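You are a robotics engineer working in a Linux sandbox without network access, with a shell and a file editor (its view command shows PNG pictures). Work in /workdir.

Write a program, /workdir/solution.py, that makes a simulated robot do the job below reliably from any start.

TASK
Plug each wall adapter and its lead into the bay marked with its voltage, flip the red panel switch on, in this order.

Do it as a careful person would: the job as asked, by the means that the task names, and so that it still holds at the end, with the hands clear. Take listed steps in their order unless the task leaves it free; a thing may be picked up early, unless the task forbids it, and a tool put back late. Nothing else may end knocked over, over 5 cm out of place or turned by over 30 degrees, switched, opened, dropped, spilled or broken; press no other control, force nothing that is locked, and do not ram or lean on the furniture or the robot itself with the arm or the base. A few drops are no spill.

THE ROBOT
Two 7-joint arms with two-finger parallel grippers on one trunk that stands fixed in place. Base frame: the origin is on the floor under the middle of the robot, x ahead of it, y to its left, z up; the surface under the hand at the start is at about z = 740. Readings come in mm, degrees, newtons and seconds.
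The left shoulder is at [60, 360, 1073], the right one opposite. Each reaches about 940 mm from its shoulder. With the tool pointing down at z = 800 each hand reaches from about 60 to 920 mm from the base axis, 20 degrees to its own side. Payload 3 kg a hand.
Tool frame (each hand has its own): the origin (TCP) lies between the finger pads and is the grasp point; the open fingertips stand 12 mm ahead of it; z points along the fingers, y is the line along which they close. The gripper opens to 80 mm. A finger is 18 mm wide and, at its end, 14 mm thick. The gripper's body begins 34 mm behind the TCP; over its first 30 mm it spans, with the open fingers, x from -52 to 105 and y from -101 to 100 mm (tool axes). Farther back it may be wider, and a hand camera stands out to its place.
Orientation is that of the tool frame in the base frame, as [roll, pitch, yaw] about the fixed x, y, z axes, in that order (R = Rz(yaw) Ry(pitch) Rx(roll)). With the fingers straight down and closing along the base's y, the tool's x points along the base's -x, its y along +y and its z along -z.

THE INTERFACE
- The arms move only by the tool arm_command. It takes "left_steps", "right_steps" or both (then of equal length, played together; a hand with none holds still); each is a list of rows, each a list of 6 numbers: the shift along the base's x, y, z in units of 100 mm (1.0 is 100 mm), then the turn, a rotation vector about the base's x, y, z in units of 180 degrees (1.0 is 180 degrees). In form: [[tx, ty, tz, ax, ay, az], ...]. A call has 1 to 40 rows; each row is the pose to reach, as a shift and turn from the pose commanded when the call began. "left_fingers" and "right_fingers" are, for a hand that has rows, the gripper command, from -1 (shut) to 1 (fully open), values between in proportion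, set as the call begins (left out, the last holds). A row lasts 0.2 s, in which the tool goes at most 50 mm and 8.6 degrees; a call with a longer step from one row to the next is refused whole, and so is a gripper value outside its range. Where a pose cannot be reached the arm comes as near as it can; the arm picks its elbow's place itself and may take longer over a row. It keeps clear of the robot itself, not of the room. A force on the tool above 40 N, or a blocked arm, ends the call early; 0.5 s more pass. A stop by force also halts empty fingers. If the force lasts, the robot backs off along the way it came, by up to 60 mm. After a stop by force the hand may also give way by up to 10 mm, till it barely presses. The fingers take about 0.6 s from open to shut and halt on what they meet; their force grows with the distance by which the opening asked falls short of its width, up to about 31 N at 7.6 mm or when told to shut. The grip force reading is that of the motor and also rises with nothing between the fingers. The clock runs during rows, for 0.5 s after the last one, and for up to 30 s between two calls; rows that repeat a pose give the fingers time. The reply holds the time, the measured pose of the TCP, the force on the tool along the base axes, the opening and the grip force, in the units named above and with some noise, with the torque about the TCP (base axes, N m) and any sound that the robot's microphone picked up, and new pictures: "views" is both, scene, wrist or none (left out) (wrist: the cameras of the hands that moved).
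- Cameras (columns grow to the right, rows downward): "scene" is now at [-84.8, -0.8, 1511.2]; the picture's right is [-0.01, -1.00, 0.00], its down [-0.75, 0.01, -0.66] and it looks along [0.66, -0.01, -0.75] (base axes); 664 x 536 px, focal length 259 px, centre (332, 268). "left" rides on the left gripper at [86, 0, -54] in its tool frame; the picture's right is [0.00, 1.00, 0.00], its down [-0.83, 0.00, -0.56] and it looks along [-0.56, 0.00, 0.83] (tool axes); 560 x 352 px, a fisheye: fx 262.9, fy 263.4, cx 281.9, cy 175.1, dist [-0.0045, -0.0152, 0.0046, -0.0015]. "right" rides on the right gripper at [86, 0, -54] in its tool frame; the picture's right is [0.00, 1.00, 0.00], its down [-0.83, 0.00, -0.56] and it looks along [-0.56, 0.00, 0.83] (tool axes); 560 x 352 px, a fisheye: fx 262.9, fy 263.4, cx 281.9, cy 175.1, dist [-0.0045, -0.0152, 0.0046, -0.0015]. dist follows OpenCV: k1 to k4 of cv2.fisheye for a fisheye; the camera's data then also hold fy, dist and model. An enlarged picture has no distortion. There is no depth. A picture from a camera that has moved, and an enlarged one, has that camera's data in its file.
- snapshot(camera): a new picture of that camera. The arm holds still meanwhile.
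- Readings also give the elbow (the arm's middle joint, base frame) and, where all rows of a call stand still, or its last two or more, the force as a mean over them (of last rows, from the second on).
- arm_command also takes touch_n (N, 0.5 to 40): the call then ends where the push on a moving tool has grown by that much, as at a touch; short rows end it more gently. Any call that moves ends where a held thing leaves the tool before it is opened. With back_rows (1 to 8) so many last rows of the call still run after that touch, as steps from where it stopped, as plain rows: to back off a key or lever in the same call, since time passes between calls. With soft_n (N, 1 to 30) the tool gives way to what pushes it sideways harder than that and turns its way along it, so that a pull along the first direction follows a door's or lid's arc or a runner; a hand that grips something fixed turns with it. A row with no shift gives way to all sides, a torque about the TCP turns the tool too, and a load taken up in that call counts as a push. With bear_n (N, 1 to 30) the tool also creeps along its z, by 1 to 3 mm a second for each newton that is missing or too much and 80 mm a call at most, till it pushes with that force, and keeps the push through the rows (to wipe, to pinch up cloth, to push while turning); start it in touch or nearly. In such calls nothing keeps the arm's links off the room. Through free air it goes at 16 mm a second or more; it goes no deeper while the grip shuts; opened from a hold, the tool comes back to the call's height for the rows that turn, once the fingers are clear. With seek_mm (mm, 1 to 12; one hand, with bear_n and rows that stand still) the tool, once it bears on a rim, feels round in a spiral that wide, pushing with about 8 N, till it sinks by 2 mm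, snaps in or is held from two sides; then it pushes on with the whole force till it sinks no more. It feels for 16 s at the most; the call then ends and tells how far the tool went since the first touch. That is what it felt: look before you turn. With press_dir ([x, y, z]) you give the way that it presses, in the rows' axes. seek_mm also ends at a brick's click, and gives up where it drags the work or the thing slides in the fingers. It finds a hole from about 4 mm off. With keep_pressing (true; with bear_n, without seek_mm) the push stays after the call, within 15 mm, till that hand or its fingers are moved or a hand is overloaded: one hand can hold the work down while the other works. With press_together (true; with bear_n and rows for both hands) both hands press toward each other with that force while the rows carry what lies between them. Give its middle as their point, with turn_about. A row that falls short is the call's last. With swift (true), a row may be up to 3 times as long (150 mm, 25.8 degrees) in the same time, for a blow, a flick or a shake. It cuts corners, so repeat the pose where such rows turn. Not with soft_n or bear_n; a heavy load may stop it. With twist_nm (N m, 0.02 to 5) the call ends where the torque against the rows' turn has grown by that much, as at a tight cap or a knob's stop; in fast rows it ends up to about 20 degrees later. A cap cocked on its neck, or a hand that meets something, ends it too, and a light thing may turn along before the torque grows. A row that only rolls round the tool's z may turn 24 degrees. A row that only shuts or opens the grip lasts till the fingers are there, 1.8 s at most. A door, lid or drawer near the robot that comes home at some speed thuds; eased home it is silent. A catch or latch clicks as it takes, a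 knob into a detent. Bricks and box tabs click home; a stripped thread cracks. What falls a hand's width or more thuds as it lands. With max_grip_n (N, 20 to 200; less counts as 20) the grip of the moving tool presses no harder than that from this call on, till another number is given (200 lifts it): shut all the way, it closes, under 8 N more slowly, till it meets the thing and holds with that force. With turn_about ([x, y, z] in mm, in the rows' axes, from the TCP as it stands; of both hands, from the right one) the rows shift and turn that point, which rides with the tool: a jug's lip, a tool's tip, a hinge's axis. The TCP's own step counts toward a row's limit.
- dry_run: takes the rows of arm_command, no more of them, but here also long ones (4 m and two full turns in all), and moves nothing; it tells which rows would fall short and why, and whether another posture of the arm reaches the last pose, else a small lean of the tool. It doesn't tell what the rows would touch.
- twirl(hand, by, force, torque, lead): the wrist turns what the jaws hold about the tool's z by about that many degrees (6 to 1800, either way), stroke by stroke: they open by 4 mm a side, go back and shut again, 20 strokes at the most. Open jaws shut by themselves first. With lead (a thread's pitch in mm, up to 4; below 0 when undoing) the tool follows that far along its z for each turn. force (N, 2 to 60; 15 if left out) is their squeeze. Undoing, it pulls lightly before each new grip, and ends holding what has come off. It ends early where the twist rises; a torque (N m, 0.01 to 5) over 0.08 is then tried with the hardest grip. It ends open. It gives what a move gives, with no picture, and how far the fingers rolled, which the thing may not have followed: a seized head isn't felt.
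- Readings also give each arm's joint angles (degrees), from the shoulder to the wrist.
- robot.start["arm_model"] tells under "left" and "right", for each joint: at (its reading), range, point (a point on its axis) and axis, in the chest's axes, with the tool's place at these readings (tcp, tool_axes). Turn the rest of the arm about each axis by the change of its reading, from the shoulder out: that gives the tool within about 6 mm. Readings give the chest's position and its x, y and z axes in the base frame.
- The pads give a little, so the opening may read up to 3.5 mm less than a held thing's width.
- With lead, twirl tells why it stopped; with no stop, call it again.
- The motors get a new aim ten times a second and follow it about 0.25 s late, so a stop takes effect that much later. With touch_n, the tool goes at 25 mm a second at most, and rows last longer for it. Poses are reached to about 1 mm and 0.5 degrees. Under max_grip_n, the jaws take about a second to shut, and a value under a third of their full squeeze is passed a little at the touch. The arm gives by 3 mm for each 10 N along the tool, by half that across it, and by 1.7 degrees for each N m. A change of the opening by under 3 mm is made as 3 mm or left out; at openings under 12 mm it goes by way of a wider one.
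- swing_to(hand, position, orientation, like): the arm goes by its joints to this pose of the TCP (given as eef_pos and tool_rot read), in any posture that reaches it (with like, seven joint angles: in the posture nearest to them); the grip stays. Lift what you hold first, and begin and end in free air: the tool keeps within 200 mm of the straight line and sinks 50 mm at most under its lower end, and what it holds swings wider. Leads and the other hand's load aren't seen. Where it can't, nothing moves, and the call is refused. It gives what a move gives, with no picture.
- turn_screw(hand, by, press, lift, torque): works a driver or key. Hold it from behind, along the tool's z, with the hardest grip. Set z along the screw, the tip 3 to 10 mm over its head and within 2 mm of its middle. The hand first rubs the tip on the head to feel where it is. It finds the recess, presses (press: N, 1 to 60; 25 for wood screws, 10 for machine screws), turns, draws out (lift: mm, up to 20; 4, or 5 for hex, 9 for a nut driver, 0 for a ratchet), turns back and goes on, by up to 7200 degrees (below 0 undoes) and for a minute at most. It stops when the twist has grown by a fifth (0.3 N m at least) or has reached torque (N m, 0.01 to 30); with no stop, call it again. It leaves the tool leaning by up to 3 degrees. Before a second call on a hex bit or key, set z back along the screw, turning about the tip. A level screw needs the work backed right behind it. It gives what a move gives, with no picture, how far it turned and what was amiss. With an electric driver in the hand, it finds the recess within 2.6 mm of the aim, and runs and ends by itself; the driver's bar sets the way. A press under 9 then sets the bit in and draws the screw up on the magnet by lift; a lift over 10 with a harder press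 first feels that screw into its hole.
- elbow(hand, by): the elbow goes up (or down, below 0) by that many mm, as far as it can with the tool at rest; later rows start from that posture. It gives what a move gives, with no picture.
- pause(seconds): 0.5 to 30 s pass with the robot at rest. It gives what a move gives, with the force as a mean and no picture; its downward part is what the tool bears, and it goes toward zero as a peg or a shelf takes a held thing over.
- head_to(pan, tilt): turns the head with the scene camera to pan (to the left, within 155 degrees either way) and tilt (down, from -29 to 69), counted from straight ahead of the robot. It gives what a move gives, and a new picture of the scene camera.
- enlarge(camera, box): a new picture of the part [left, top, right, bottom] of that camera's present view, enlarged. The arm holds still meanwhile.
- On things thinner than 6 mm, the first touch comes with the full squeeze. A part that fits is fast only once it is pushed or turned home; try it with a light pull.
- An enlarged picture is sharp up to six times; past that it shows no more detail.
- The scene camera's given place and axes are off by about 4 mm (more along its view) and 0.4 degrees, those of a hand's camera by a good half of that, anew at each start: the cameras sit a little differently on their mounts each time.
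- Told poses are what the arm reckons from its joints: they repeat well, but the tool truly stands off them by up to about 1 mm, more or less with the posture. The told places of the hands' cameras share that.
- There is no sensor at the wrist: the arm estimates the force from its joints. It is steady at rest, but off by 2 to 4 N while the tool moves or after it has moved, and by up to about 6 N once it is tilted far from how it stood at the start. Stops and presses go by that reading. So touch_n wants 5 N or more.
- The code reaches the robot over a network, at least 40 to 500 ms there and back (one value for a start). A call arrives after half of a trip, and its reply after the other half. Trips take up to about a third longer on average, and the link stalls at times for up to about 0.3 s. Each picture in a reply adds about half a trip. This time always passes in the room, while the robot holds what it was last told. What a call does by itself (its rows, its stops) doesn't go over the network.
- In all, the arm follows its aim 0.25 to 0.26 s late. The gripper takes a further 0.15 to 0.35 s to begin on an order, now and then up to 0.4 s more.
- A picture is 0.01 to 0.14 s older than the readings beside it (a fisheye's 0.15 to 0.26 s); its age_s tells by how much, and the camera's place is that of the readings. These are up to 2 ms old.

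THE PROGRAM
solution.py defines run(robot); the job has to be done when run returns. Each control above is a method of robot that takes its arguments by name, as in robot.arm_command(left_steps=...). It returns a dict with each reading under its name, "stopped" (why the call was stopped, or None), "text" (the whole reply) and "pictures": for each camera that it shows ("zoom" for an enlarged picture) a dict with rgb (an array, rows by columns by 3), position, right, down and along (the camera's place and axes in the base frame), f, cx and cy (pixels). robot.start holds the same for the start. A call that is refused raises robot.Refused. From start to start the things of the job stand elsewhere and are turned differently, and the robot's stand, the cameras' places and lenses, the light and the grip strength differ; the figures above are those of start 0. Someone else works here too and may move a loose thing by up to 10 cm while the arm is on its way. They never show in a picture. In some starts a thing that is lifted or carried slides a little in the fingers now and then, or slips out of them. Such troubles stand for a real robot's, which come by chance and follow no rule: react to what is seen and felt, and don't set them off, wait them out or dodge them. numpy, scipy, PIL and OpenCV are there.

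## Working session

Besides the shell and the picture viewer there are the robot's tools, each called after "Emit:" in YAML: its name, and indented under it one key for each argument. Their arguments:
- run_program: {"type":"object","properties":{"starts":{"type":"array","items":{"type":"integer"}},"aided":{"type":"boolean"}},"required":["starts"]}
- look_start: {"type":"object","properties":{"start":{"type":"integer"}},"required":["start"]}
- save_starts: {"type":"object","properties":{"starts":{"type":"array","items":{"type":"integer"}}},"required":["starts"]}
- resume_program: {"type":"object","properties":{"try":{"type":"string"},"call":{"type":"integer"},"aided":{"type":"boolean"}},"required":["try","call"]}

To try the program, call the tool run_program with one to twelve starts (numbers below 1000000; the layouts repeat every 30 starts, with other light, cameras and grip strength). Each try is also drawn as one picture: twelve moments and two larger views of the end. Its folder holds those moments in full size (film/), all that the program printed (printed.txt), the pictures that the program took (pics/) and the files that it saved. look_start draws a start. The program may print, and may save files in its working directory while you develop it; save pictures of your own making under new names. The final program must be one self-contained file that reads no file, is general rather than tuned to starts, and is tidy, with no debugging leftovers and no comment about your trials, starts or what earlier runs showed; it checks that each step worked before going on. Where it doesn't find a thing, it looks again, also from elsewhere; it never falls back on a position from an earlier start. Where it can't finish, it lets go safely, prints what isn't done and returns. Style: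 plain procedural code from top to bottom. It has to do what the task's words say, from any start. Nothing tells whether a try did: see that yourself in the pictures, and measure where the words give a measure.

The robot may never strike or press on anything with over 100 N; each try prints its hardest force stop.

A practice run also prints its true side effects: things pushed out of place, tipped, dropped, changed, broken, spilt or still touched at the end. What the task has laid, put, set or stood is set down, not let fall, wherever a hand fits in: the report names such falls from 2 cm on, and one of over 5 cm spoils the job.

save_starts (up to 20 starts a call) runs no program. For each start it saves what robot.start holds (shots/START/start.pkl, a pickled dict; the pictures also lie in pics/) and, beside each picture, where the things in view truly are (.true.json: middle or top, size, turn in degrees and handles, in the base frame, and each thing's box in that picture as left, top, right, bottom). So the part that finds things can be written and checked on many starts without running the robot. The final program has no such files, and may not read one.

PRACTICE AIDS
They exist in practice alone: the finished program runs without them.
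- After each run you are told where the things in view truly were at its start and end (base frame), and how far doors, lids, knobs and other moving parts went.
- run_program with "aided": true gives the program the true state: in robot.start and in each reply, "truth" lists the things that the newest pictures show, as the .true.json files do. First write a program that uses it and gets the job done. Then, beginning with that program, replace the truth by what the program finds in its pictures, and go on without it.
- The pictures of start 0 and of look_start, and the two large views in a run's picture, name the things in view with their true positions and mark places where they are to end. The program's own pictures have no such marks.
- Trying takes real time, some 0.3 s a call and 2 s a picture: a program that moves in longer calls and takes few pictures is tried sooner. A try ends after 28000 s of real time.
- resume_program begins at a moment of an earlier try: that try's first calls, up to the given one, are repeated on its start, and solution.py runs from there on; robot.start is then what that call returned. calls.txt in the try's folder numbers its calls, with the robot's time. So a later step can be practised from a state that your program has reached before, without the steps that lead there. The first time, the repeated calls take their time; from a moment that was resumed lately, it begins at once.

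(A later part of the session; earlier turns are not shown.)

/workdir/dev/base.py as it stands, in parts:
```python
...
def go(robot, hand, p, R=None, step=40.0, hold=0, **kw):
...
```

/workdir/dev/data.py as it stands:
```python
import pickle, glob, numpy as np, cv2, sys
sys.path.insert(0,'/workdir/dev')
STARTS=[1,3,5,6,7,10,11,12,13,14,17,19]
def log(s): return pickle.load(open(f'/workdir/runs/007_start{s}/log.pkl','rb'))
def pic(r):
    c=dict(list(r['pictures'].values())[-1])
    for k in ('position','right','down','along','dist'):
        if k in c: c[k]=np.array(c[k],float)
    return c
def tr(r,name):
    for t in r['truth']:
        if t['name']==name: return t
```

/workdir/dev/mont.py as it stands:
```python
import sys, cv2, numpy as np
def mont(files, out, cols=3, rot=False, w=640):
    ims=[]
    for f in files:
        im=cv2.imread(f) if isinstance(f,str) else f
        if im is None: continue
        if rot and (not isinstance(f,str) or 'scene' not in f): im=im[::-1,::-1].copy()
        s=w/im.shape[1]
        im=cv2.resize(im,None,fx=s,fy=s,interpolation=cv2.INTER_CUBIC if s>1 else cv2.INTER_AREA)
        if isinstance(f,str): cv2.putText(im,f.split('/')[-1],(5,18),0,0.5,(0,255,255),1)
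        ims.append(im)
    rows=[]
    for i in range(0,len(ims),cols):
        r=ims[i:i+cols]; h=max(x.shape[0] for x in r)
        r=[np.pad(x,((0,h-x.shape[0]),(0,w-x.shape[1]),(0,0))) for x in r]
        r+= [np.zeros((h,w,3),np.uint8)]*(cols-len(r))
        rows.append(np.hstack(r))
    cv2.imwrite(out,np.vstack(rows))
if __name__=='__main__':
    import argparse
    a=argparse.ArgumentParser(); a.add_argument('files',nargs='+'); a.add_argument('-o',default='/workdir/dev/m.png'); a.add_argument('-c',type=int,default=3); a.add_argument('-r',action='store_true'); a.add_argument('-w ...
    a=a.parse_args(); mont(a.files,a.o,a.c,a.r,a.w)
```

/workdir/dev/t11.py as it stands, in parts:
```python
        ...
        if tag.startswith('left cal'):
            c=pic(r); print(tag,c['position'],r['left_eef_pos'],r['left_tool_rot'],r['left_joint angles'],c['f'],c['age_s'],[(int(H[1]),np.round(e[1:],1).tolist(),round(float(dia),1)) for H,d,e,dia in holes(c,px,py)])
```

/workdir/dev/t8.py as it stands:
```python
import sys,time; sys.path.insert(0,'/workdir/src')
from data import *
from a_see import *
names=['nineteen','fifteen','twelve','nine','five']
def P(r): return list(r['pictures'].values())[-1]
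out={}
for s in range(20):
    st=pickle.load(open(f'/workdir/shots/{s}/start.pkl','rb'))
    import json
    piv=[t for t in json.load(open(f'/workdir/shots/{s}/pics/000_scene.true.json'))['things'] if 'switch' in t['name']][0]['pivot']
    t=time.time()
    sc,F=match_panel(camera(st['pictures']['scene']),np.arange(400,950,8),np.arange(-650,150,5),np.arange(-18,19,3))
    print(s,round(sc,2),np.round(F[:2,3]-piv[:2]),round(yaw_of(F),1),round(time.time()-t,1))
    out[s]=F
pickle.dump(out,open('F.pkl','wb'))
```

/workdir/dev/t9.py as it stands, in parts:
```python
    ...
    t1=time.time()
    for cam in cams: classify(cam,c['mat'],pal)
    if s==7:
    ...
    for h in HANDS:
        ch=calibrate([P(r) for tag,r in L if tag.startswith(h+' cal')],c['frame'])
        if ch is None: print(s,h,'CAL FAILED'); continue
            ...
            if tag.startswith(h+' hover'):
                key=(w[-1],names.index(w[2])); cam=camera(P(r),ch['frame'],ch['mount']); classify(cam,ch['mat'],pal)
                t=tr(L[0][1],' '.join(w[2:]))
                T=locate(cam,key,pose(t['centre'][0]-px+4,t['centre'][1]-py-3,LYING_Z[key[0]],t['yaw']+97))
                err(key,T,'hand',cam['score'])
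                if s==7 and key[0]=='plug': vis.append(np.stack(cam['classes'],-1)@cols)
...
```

View /workdir/dev/m.png

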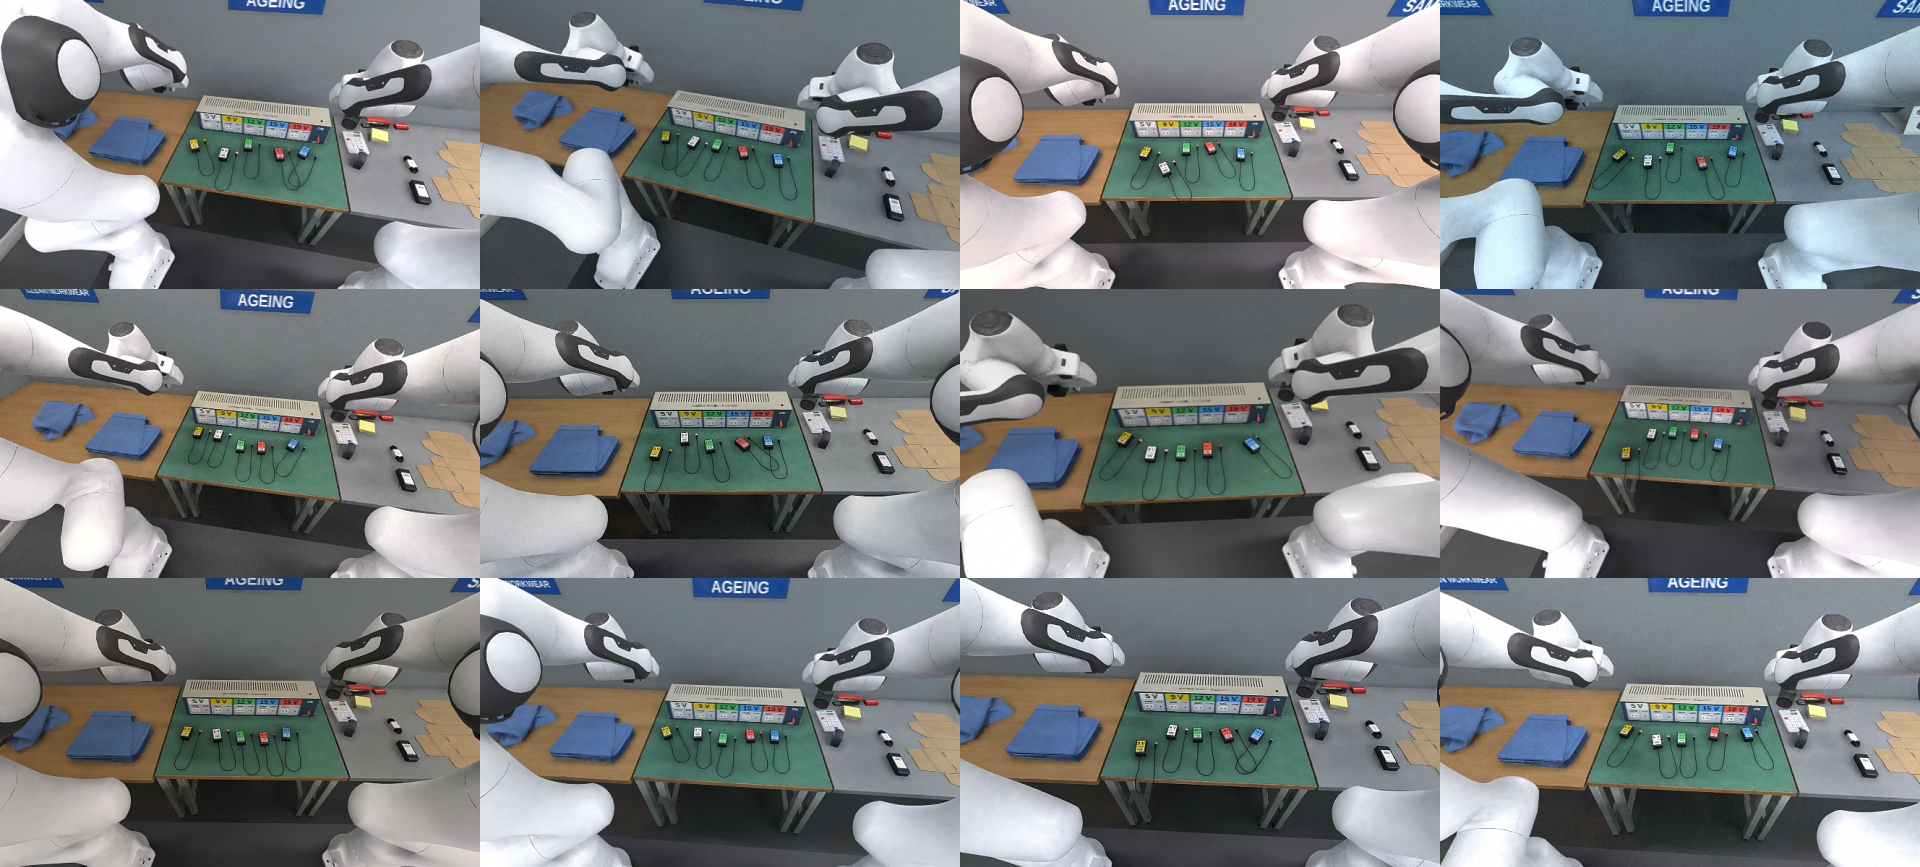

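```bash
cd /workdir/src && cat > a_see.py <<'E'
"""Plug each wall adapter and its lead into the bay of its voltage, then flip the red switch on.

Everything is planned in the panel's frame: x points into its face (0 on the face), y to the
left (0 at the switch), z is the height over the floor. Poses are 4 x 4 matrices, in mm.
A thing's own x points along its pins. A hand's own x points to its camera and its fingers
along -z. Bays are numbered from the switch, and a thing is known by its key:
(kind, number of the bay whose marking it bears).
"""
import itertools
import math

import cv2
import numpy as np
from numpy.linalg import inv, norm
from scipy.optimize import least_squares
from scipy.spatial.transform import Rotation

TABLE = 740.0
HANDS = ("left", "right")

# The panel
BAYS = 94.0 + 112.0 * np.arange(5)
HOLE_Z = TABLE + 40.0
HOLES = np.array([[0.0, bay + y, HOLE_Z] for bay in BAYS for y in (28.5, 9.5, -33.0)])
PIVOT_Z = TABLE + 62.0

# The things, measured from their middles
KEYS = [(kind, bay) for kind in ("adapter", "plug") for bay in range(len(BAYS))]
LYING_Z = {"adapter": TABLE + 14.0, "plug": TABLE + 5.6}
TIP = {"adapter": 49.5, "plug": 22.5}
HOME_X = {"adapter": -30.5, "plug": -13.0}
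HOME_Y = {"adapter": 19.0, "plug": -33.0}

# Classes of pixels: 0 to 4 are the colours of the bays' markings
BLACK, MAT = 5, 6


# ---------------------------------------------------------------- geometry

def pose(x=0.0, y=0.0, z=0.0, yaw=0.0, lean=0.0):
    T = np.eye(4)
    T[:3, :3] = Rotation.from_euler("ZY", [yaw, -lean], degrees=True).as_matrix()
    T[:3, 3] = x, y, z
    return T


def nudge(v):
    """The pose of a shift (mm) and a rotation vector (degrees), or many such."""
    v = np.array(v, float)
    T = np.zeros(v.shape[:-1] + (4, 4))
    T[..., :3, :3] = Rotation.from_rotvec(v[..., 3:], degrees=True).as_matrix()
    T[..., :3, 3] = v[..., :3]
    T[..., 3, 3] = 1
    return T


def nudges(ways, *values):
    """Every combination of the values for three of the six ways to move."""
    v = np.zeros((math.prod(map(len, values)), 6))
    v[:, ways] = grid(*values)
    return v


def apply(T, points):
    """The points as placed by a pose, or by each of many poses."""
    shift = T[:3, 3] if T.ndim == 2 else T[:, None, :3, 3]
    return np.asarray(points, float) @ T[..., :3, :3].swapaxes(-1, -2) + shift


def yaw_of(T):
    return math.degrees(math.atan2(-T[0, 1], T[1, 1]))


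def apart(A, B):
    """Distance and angle between two poses."""
    return norm(A[:3, 3] - B[:3, 3]), math.degrees(Rotation.from_matrix(A[:3, :3] @ B[:3, :3].T).magnitude())


def grid(xs, ys, zs):
    return np.stack(np.meshgrid(xs, ys, zs, indexing="ij"), -1).reshape(-1, 3).astype(float)


def home(key):
    kind, bay = key
    return pose(HOME_X[kind], BAYS[bay] + HOME_Y[kind], HOLE_Z)


# ---------------------------------------------------------------- cameras

def camera(picture, frame=np.eye(4), mount=np.zeros(6)):
    """A picture with its camera's pose in the given frame, corrected for the mount's error."""
    T = np.eye(4)
    T[:3] = np.array([picture[name] for name in ("right", "down", "along", "position")], float).T
    return dict(picture, T=inv(frame) @ T @ nudge(mount), rgb=np.asarray(picture["rgb"], np.float32))


def project(cam, points):
    x, y, z = np.moveaxis((points - cam["T"][:3, 3]) @ cam["T"][:3, :3], -1, 0)
    if cam.get("model") == "fisheye":
        r = np.hypot(x, y) + 1e-9
        t = np.minimum(np.arctan2(r, z), 1.5)
        scale = t * np.polyval([*cam["dist"][::-1], 1.0], t * t) / r
    else:
        scale = 1.0 / np.maximum(z, 1e-3)
    return np.stack([cam["cx"] + cam["f"] * x * scale, cam["cy"] + cam.get("fy", cam["f"]) * y * scale], -1)


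def in_view(cam, points):
    pixels = project(cam, points)
    return ((pixels > 2) & (pixels < np.array(cam["rgb"].shape[1::-1]) - 2)).all(-1)


def sample(cam, image, points):
    """The image's values where the points show (0 outside of it)."""
    pixels = np.clip(project(cam, points) - 0.5, -9, 9999).astype(np.float32).reshape(-1, 1, 2)
    parts = [cv2.remap(image, pixels[i:i + 30000], None, cv2.INTER_LINEAR) for i in range(0, len(pixels), 30000)]
    return np.concatenate(parts).reshape(points.shape[:-1] + image.shape[2:])


def median_colour(cams, points):
    return np.median(np.concatenate([sample(c, c["rgb"], points)[in_view(c, points)] for c in cams]), 0) + 10


# ---------------------------------------------------------------- finding the panel

def match_panel(cam, xs, ys, yaws):
    """The score and the pose, among those given, at which the bay plates and their dark frame fit best."""
    bright = grid([0], (BAYS[:, None] + [-46, -15, 46]).ravel(), TABLE + np.array([18, 52, 76]))
    gaps = grid([0], np.r_[BAYS + 56, 36, 22, -25], TABLE + np.array([18, 35, 52, 76, 100]))
    rims = grid([0], (BAYS[:, None] + [-30, 30]).ravel(), TABLE + np.array([7, 120]))
    points = np.r_[bright, gaps, rims]
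    wanted = np.arange(len(points)) < len(bright)
    light = np.log(cam["rgb"].max(2) + 20)
    best = (-1.0, np.eye(4))
    for yaw in yaws:
        poses = nudge(nudges([0, 1, 5], xs, ys, [yaw]))
        values = sample(cam, light, apply(poses, points))
        seen = values > 2.9
        count = seen.sum(1, keepdims=True) + 1e-6
        a = seen * (values - (values * seen).sum(1, keepdims=True) / count)
        b = seen * (wanted - (wanted * seen).sum(1, keepdims=True) / count)
        score = (a * b).sum(1) / np.sqrt(((a * a).sum(1) + 1) * (b * b).sum(1) + 1e-6)
        score *= count[:, 0] > 0.7 * count.max()
        best = max(best, (score.max(), poses[score.argmax()]), key=lambda found: found[0])
    return best


def find_holes(cam):
    """The socket holes that show near their expected places, each with the pixel of its middle."""
    found = []
    steps = np.arange(-40, 41) * 0.25
    patch = grid([0], steps, steps)
    for hole in HOLES:
        sight = hole - cam["T"][:3, 3]
        if not in_view(cam, hole + patch).all() or sight[0] < 0.4 * norm(sight):
            continue
        grey = sample(cam, cam["rgb"], hole + patch).mean(1)
        spots = cv2.GaussianBlur(grey.reshape(81, 81), (0, 0), 5).ravel()
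        middle = patch[np.where(np.abs(patch).max(1) < 5.5, spots, 999).argmin()]
        for _ in range(3):
            near = norm(patch - middle, axis=1) < 4.8
            low, high = np.percentile(grey[near], [5, 85])
            weight = near * np.clip((0.8 * high + 0.2 * low - grey) / (0.6 * (high - low) + 1e-3), 0, 1) + 1e-9
            middle = weight @ patch / weight.sum()
        if low < 0.6 * high and 4.5 < math.sqrt(weight.sum() / math.pi) / 2 < 7.5:
            found.append((hole, project(cam, hole + middle)))
    return found


def calibrate(pictures, frame):
    """Fit the panel's frame and the camera's mount error to the holes. None if too few holes fit."""
    near = np.arange(-24, 25, 1.5)
    cams = [camera(p, frame @ match_panel(camera(p, frame), near, near, [0])[1]) for p in pictures]
    told = [camera(p, frame) for p in pictures]

    def corrected(v):
        return [dict(cam, T=inv(pose(v[0], v[1], 0, v[2])) @ cam["T"] @ nudge(v[3:])) for cam in told]

    def errors(v):
        parts = [v[3:6] / [2, 2, 3.5], v[6:] / 0.25]
        for cam, found in zip(corrected(v), sightings):
            holes, pixels = map(np.array, zip(*found))
            mm_per_pixel = norm(holes - cam["T"][:3, 3], axis=1, keepdims=True) / cam["f"]
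            parts.append(((project(cam, holes) - pixels) * mm_per_pixel / 0.3).ravel())
        return np.concatenate(parts)

    v = np.zeros(9)
    for loss in ("soft_l1", "cauchy"):
        sightings = [find_holes(cam) for cam in cams]
        if min(map(len, sightings)) < 4:
            return None
        v = least_squares(errors, v, loss=loss).x
        cams = corrected(v)
    if np.mean(np.abs(errors(v)[6:]) < 2.5) < 0.85:
        return None
    mat = median_colour(cams, grid(np.arange(-250, -10, 6), np.arange(0, 600, 6), [TABLE]))
    return {"frame": frame @ pose(v[0], v[1], 0, v[2]), "mount": v[3:], "mat": mat}


# ---------------------------------------------------------------- finding the things

def tint(rgb, mat):
    """Colour without brightness, as against the mat's: this takes out a camera's colour cast."""
    ratio = rgb / mat
    return ratio / ratio.mean(-1, keepdims=True)


def read_palette(cams, mat):
    """Tints from full to washed out: of each bay's voltage marking, of neutral (the plates) and of the mat."""
    marks = [grid([0], bay + np.arange(-48, 49, 2), TABLE + np.arange(83, 114, 2)) for bay in BAYS]
    plates = grid([0], (BAYS[:, None] + [-46, -15, 46]).ravel(), TABLE + np.arange(18, 76, 2))
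    neutral = tint(median_colour(cams, plates), mat)
    colours = np.array([tint(median_colour(cams, mark), mat) for mark in marks])
    return np.array([[*(neutral + full * (colours - neutral)), neutral, np.ones(3)]
                     for full in (1.0, 0.75, 0.55, 0.4)], np.float32)


def classify(cam, mat, palette):
    """Give each pixel its brightness over the mat near it, and how far it is of each colour, black or mat."""
    rgb = cv2.GaussianBlur(cam["rgb"], (0, 0), 0.7) + 10
    tints = tint(rgb, mat).astype(np.float32)[..., None, :]
    cost = np.min([((tints - shades) ** 2).sum(-1) for shades in palette], 0) / 0.09 ** 2
    level = np.log((rgb / mat).max(2)).astype(np.float32)
    on_mat = (cost[..., MAT] < 1.0).astype(np.float32)
    usual = np.median(level[on_mat > 0]) if on_mat.any() else 0.0
    wide = (int(0.3 * cam["f"]) | 1,) * 2
    level -= (cv2.blur(on_mat * level, wide) + 0.03 * usual) / (cv2.blur(on_mat, wide) + 0.03)
    colourless = norm(palette[0, :BLACK] - palette[0, BLACK], axis=1) < 0.2
    cost[..., :BLACK] += (np.minimum(level[..., None] - np.where(colourless, 0.6, 0.25), 0) / 0.2) ** 2
    cost[..., BLACK] += (np.maximum(level + 0.05, 0) / 0.15) ** 2
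    cost[..., BLACK] *= np.clip(1.4 + level, 0.1, 1)
    cost[..., MAT] += (np.maximum(np.abs(level) - 0.35, 0) / 0.2) ** 2
    weight = np.exp(-0.5 * (cost - cost.min(-1, keepdims=True))).astype(np.float32)
    classes = np.ascontiguousarray(np.moveaxis(weight / weight.sum(-1, keepdims=True), -1, 0))
    return dict(cam, level=level, classes=classes)


def likeness(cam, key, poses):
    """How much the picture looks like this thing at each of the poses, from 0 to 1."""
    kind, bay = key
    colour, black = cam["classes"][bay], cam["classes"][BLACK]

    def read(image, *parts):
        return sample(cam, image, apply(poses, np.concatenate(parts)))

    def border(out):
        return (grid(np.arange(-28, 23, 6), [-17 - out, 17 + out], [14]),
                grid([24 + out, -32 - out], np.arange(-14, 15, 4), [14]))

    if kind == "adapter":
        label = read(colour, *border(-2), grid([19, 0, -3, -11], [-10, 0, 10], [14])).mean(-1)
        step = read(cam["level"], *border(-1.7)) - read(cam["level"], *border(1.7))
        return label * (0.2 + 0.8 * np.clip(step / 0.5, 0, 1).mean(-1))
    band = read(colour, grid([3.5, 5.5, 7.5], [-3.5, 0, 3.5], [3])).mean(-1)
    body = read(black, grid([-2, -6, -10], [-3, 0, 3], [2]), grid([-14, -17, -20], [0], [1])).mean(-1)
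    flanks = grid(np.arange(-20, 13, 4), [-9, 9], [0])
    return band * body * (1 - 0.6 * read(black, flanks).mean(-1)) * (1 - 0.4 * read(colour, flanks).mean(-1))


def best_place(cam, key, T, ways, reach, turn):
    """The likeliest pose within `reach` mm and `turn` degrees of T, by two shifts and a turn, and its likeness."""
    while True:
        shifts = np.linspace(-reach, reach, 9 if reach < 15 else 15)
        v = nudges(ways, shifts, shifts, np.linspace(-turn, turn, max(3, int(turn / 8)) * 2 + 1))
        poses = T @ nudge(v)
        score = likeness(cam, key, poses)
        best = (score - 1e-3 * norm(v[:, :3], axis=1) - 2e-4 * norm(v[:, 3:], axis=1)).argmax()
        T = poses[best]
        if reach < 3:
            return score[best], T
        reach, turn = reach / 3, min(turn / 2, 10)


def outline(kind, eye):
    """Points on a thing's sharp edges as seen from `eye` (in its own frame), and their outward normals."""
    if kind == "adapter":
        sides = [(grid(np.arange(-30, 23, 2), [s * 16.9], [14]), [0, s, 0]) for s in (-1, 1)]
        ends = [(grid([-4 + s * 28.1], np.arange(-14, 15, 2), [14]), [s, 0, 0]) for s in (-1, 1)]
        parts, roll = sides + ends, np.eye(4)
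    else:
        arc = np.radians(np.arange(-55, 56, 10))
        ring = np.stack([0 * arc, np.sin(arc), np.cos(arc)], 1)
        parts = [(ring * (5.2 if s * eye[0] > 0 else 5.8) + [5.5 + 4 * s, 0, 0], [s, 0, 0]) for s in (-1, 1)]
        for s in (-1, 1):
            parts += [(grid(np.arange(3, 8.1, 0.5), [s * 5.8], [0]), [0, s, 0]),
                      (grid(np.arange(-11, 0), [s * 5.15], [0]), [0, s, 0]),
                      (np.array([[x, s * (4.4 + 0.1 * x), 0] for x in range(-21, -13)]), [0, s, 0])]
        roll = nudge([0, 0, 0, math.degrees(math.atan2(-eye[1], eye[2])), 0, 0])
    points = np.concatenate([p for p, _ in parts])
    normals = np.concatenate([np.tile(n, (len(p), 1)) for p, n in parts])
    return apply(roll, points), apply(roll, normals)


def fit_edges(cam, key, T, leeway):
    """Move T till the thing's edges lie on the picture's; `leeway` is how far each of the six ways may go."""
    kind, bay = key
    free = np.nonzero(leeway)[0]
    v = np.zeros(6)
    for span in (2.0, 1.6, 1.3, 1.3):
        now = T @ nudge(v)
        eye = apply(inv(now), cam["T"][:3, 3])
        points, normals = outline(kind, eye)
        across = apply(now, points[:, None] + normals[:, None] * np.linspace(-span, span, 14)[:, None])
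        profile = sample(cam, cam["rgb"], across)
        outside = profile[:, -2:].mean(1)
        contrast = profile[:, :2].mean(1) - outside
        share = np.einsum("nsc,nc->ns", profile - outside[:, None], contrast) / ((contrast ** 2).sum(1) + 1)[:, None]
        offset = (np.clip(share, 0, 1).mean(1) - 0.5) * 2 * span * 14 / 13
        black, colour = (sample(cam, cam["classes"][c], across[:, [0, -1]]) for c in (BLACK, bay))
        own = np.where(points[:, :1] < 1, black, colour) if kind == "plug" else colour
        good = (own[:, 0] > 0.4) & (norm(contrast, axis=1) > 12) & in_view(cam, across).all(1)
        good &= own[:, 1] < 0.5 if kind == "plug" else contrast.sum(1) > 0
        if good.sum() < 16:
            return None
        points, normals = points[good], normals[good]
        edge = points + normals * offset[good, None]
        along = np.cross(normals, eye - points if kind == "plug" else [0, 0, 1])
        pixels = project(cam, apply(now, edge))
        tangent = project(cam, apply(now, edge + along / norm(along, axis=1, keepdims=True))) - pixels
        normal = tangent[:, ::-1] * [1, -1] / (tangent ** 2).sum(1, keepdims=True)

        def errors(moves):
            v[free] = moves
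            misfit = ((project(cam, apply(T @ nudge(v), points)) - pixels) * normal).sum(1)
            return np.r_[misfit / 0.15, moves / np.array(leeway)[free]]

        v[free] = least_squares(errors, v[free], loss="soft_l1", max_nfev=12).x
    return T @ nudge(v)


def faces_forward(cam, key, T):
    """Tell an adapter's front from its back by the label's small print and its bar code."""
    def mean(image, rows):
        return sample(cam, image, apply(T, grid(rows, np.arange(-10, 11), [14]))).mean()

    grey, colour = np.log(cam["rgb"].mean(2) + 10), cam["classes"][key[1]]
    return mean(grey, [-1.2]) - mean(grey, [-6.8]) + 0.3 * (mean(colour, [8, 12, 16]) - mean(colour, [-16, -20, -24])) > 0


def locate(cam, key, T, reach, turn):
    """The level pose of a thing that is expected near T, or None if it isn't seen there."""
    score, T = best_place(cam, key, T, [0, 1, 5], reach, turn)
    T = fit_edges(cam, key, T, [3, 3, 0, 0, 0, 6]) if score > 0.35 else None
    if T is not None and key[0] == "adapter" and not faces_forward(cam, key, T):
        return T @ pose(-8, yaw=180)
    return T


def search(cam, key, adapters):
    """Look over the whole mat for a lying thing, leaving out the labels of the adapters already found."""
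    kind, bay = key
    xs, ys = np.arange(-400, -5, 2), np.arange(-130, 720, 2)
    spots = grid(xs, ys, [LYING_Z[kind] + (14 if kind == "adapter" else 3)])
    plan = sample(cam, cam["classes"][bay], spots)
    eye = cam["T"][:3, 3]
    for T in adapters:
        on_top = eye + (spots - eye) * (T[2, 3] + 14 - eye[2]) / (spots[:, 2:] - eye[2])
        plan[(np.abs(apply(inv(T), on_top)[:, :2] - [-4, 0]) < [33, 21]).all(1)] = 0
    plan = plan.reshape(len(xs), len(ys))
    size = 6 if kind == "adapter" else 1.5
    blobs = cv2.GaussianBlur(plan, (0, 0), size) - cv2.GaussianBlur(plan, (0, 0), 3 * size)
    peaks = np.flatnonzero((blobs == cv2.dilate(blobs, np.ones((9, 9)))) & (blobs > 0.1))
    best = (0.0, None)
    for i in peaks[np.argsort(-blobs.ravel()[peaks])][:5 if kind == "adapter" else 12]:
        seed = pose(*spots[i, :2], LYING_Z[kind])
        score, T = best_place(cam, key, seed, [0, 1, 5], 12 if kind == "adapter" else 7, 180)
        around = apply(T, grid(*[np.linspace(-1.2, 1.2, 12) * TIP[kind]] * 2, [0]))
        score *= min(1.0, sample(cam, cam["classes"][MAT], around).mean() / 0.35)
        best = max(best, (score, T), key=lambda found: found[0])
    return best


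def in_socket(cam, key):
    """The pose of a thing that sticks in its socket, all the way or not, or None."""
    T = locate(cam, key, home(key) @ pose(-3), 6, 6)
    if T is None:
        return None
    x, y, _ = T[:3, 3] - home(key)[:3, 3]
    return T if HOME_X[key[0]] + TIP[key[0]] > -x > -4 and abs(y) < 3 and abs(yaw_of(T)) < 10 else None
E
cd ../dev && python3 - <<'E'
s=open('t9.py').read()
s=s.replace("for cam in cams: classify(cam,c['mat'],pal)","cams=[classify(cam,c['mat'],pal) for cam in cams]").replace("classify(cam,ch['mat'],pal)","cam=classify(cam,ch['mat'],pal)").replace("t['yaw']+97))","t['yaw']+97),8,16)").replace("cam['score']","likeness(cam,key,T[None])[0] if T is not None else 0")
s=s.replace("if tag.startswith(h+' cal')]","if tag in(h+' cal0',h+' cal1z')]")
open('t9.py','w').write(s)
E
python3 t9.py; python3 t8.py | awk '{printf "%s | ", $0}'
```

```text
1 time 0.1 2.4 1.5
3 time 0.1 2.2 1.5
5 time 0.1 2.1 1.5
6 time 0.1 2.3 1.5
7 time 0.1 2.4 1.6
10 time 0.1 2.4 1.6
11 time 0.1 2.2 1.5
12 time 0.1 2.4 1.6
13 time 0.1 2.6 1.6
14 time 0.1 2.2 1.6
17 time 0.1 2.4 1.6
19 time 0.1 2.4 1.6
('scene', 'adapter') mean [1.05 0.03 0.05 0.98] sd [0.47 0.43 0.28 0.07] min [-0.03 -0.94 -0.61  0.57] max [1.98 0.98 0.54 1.  ]
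('scene', 'plug') mean [1.53 0.01 0.14 0.95] sd [0.8  0.33 0.91 0.03] min [ 0.26 -0.79 -2.73  0.83] max [3.26 0.59 2.19 0.98]
('cal', 'left') mean [0.61 0.34 0.18 0.  ] sd [1.26 0.7  0.1  0.  ] min [-1.1  -0.48  0.02  0.  ] max [3.56 2.11 0.37 0.  ]
('hand', 'adapter') mean [1.07 0.29 0.08 0.98] sd [0.62 0.68 0.27 0.02] min [-0.17 -1.66 -0.36  0.91] max [3.04 2.31 0.69 1.  ]
('hand', 'plug') mean [ 1.41  0.31 -0.7   0.93] sd [0.53 0.44 0.78 0.05] min [-0.05 -0.59 -1.89  0.65] max [2.66 1.43 1.22 0.97]
('cal', 'right') mean [-0.33 -0.01  0.1   0.  ] sd [0.77 0.51 0.09 0.  ] min [-1.73 -0.73 -0.04  0.  ] max [1.09 1.09 0.26 0.  ]
0 0.85 [1. 2.] -0.0 0.7 | 1 0.89 [-7. -3.] -0.0 0.7 | 2 0.83 [13. -8.] -0.0 0.7 | 3 0.92 [-5. 12.] -0.0 0.7 | 4 0.9 [11. -8.] -0.0 0.6 | 5 0.88 [-7.  7.] -0.0 0.7 | 6 0.89 [ 3. -8.] -0.0 0.6 | 7 0.82 [-7.  2.] -0.0 0.7 | 8 0.82 [-11.   2.] -0.0 0.6 | 9 0.9 [1. 2.] -0.0 0.6 | 10 0.86 [-7. -3.] -0.0 0.6 | 11 0.88 [-3.  2.] -0.0 0.7 | 12 0.86 [ 1. -3.] -0.0 0.6 | 13 0.88 [1. 7.] -0.0 0.6 | 14 0.84 [-9.  2.] -0.0 0.6 | 15 0.89 [-5.  2.] -0.0 0.6 | 16 0.9 [-3.  7.] -0.0 0.6 | 17 0.85 [-7. -3.] -0.0 0.7 | 18 0.82 [-7.  2.] -0.0 0.6 | 19 0.87 [-1. -8.] -0.0 0.6 | 
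```

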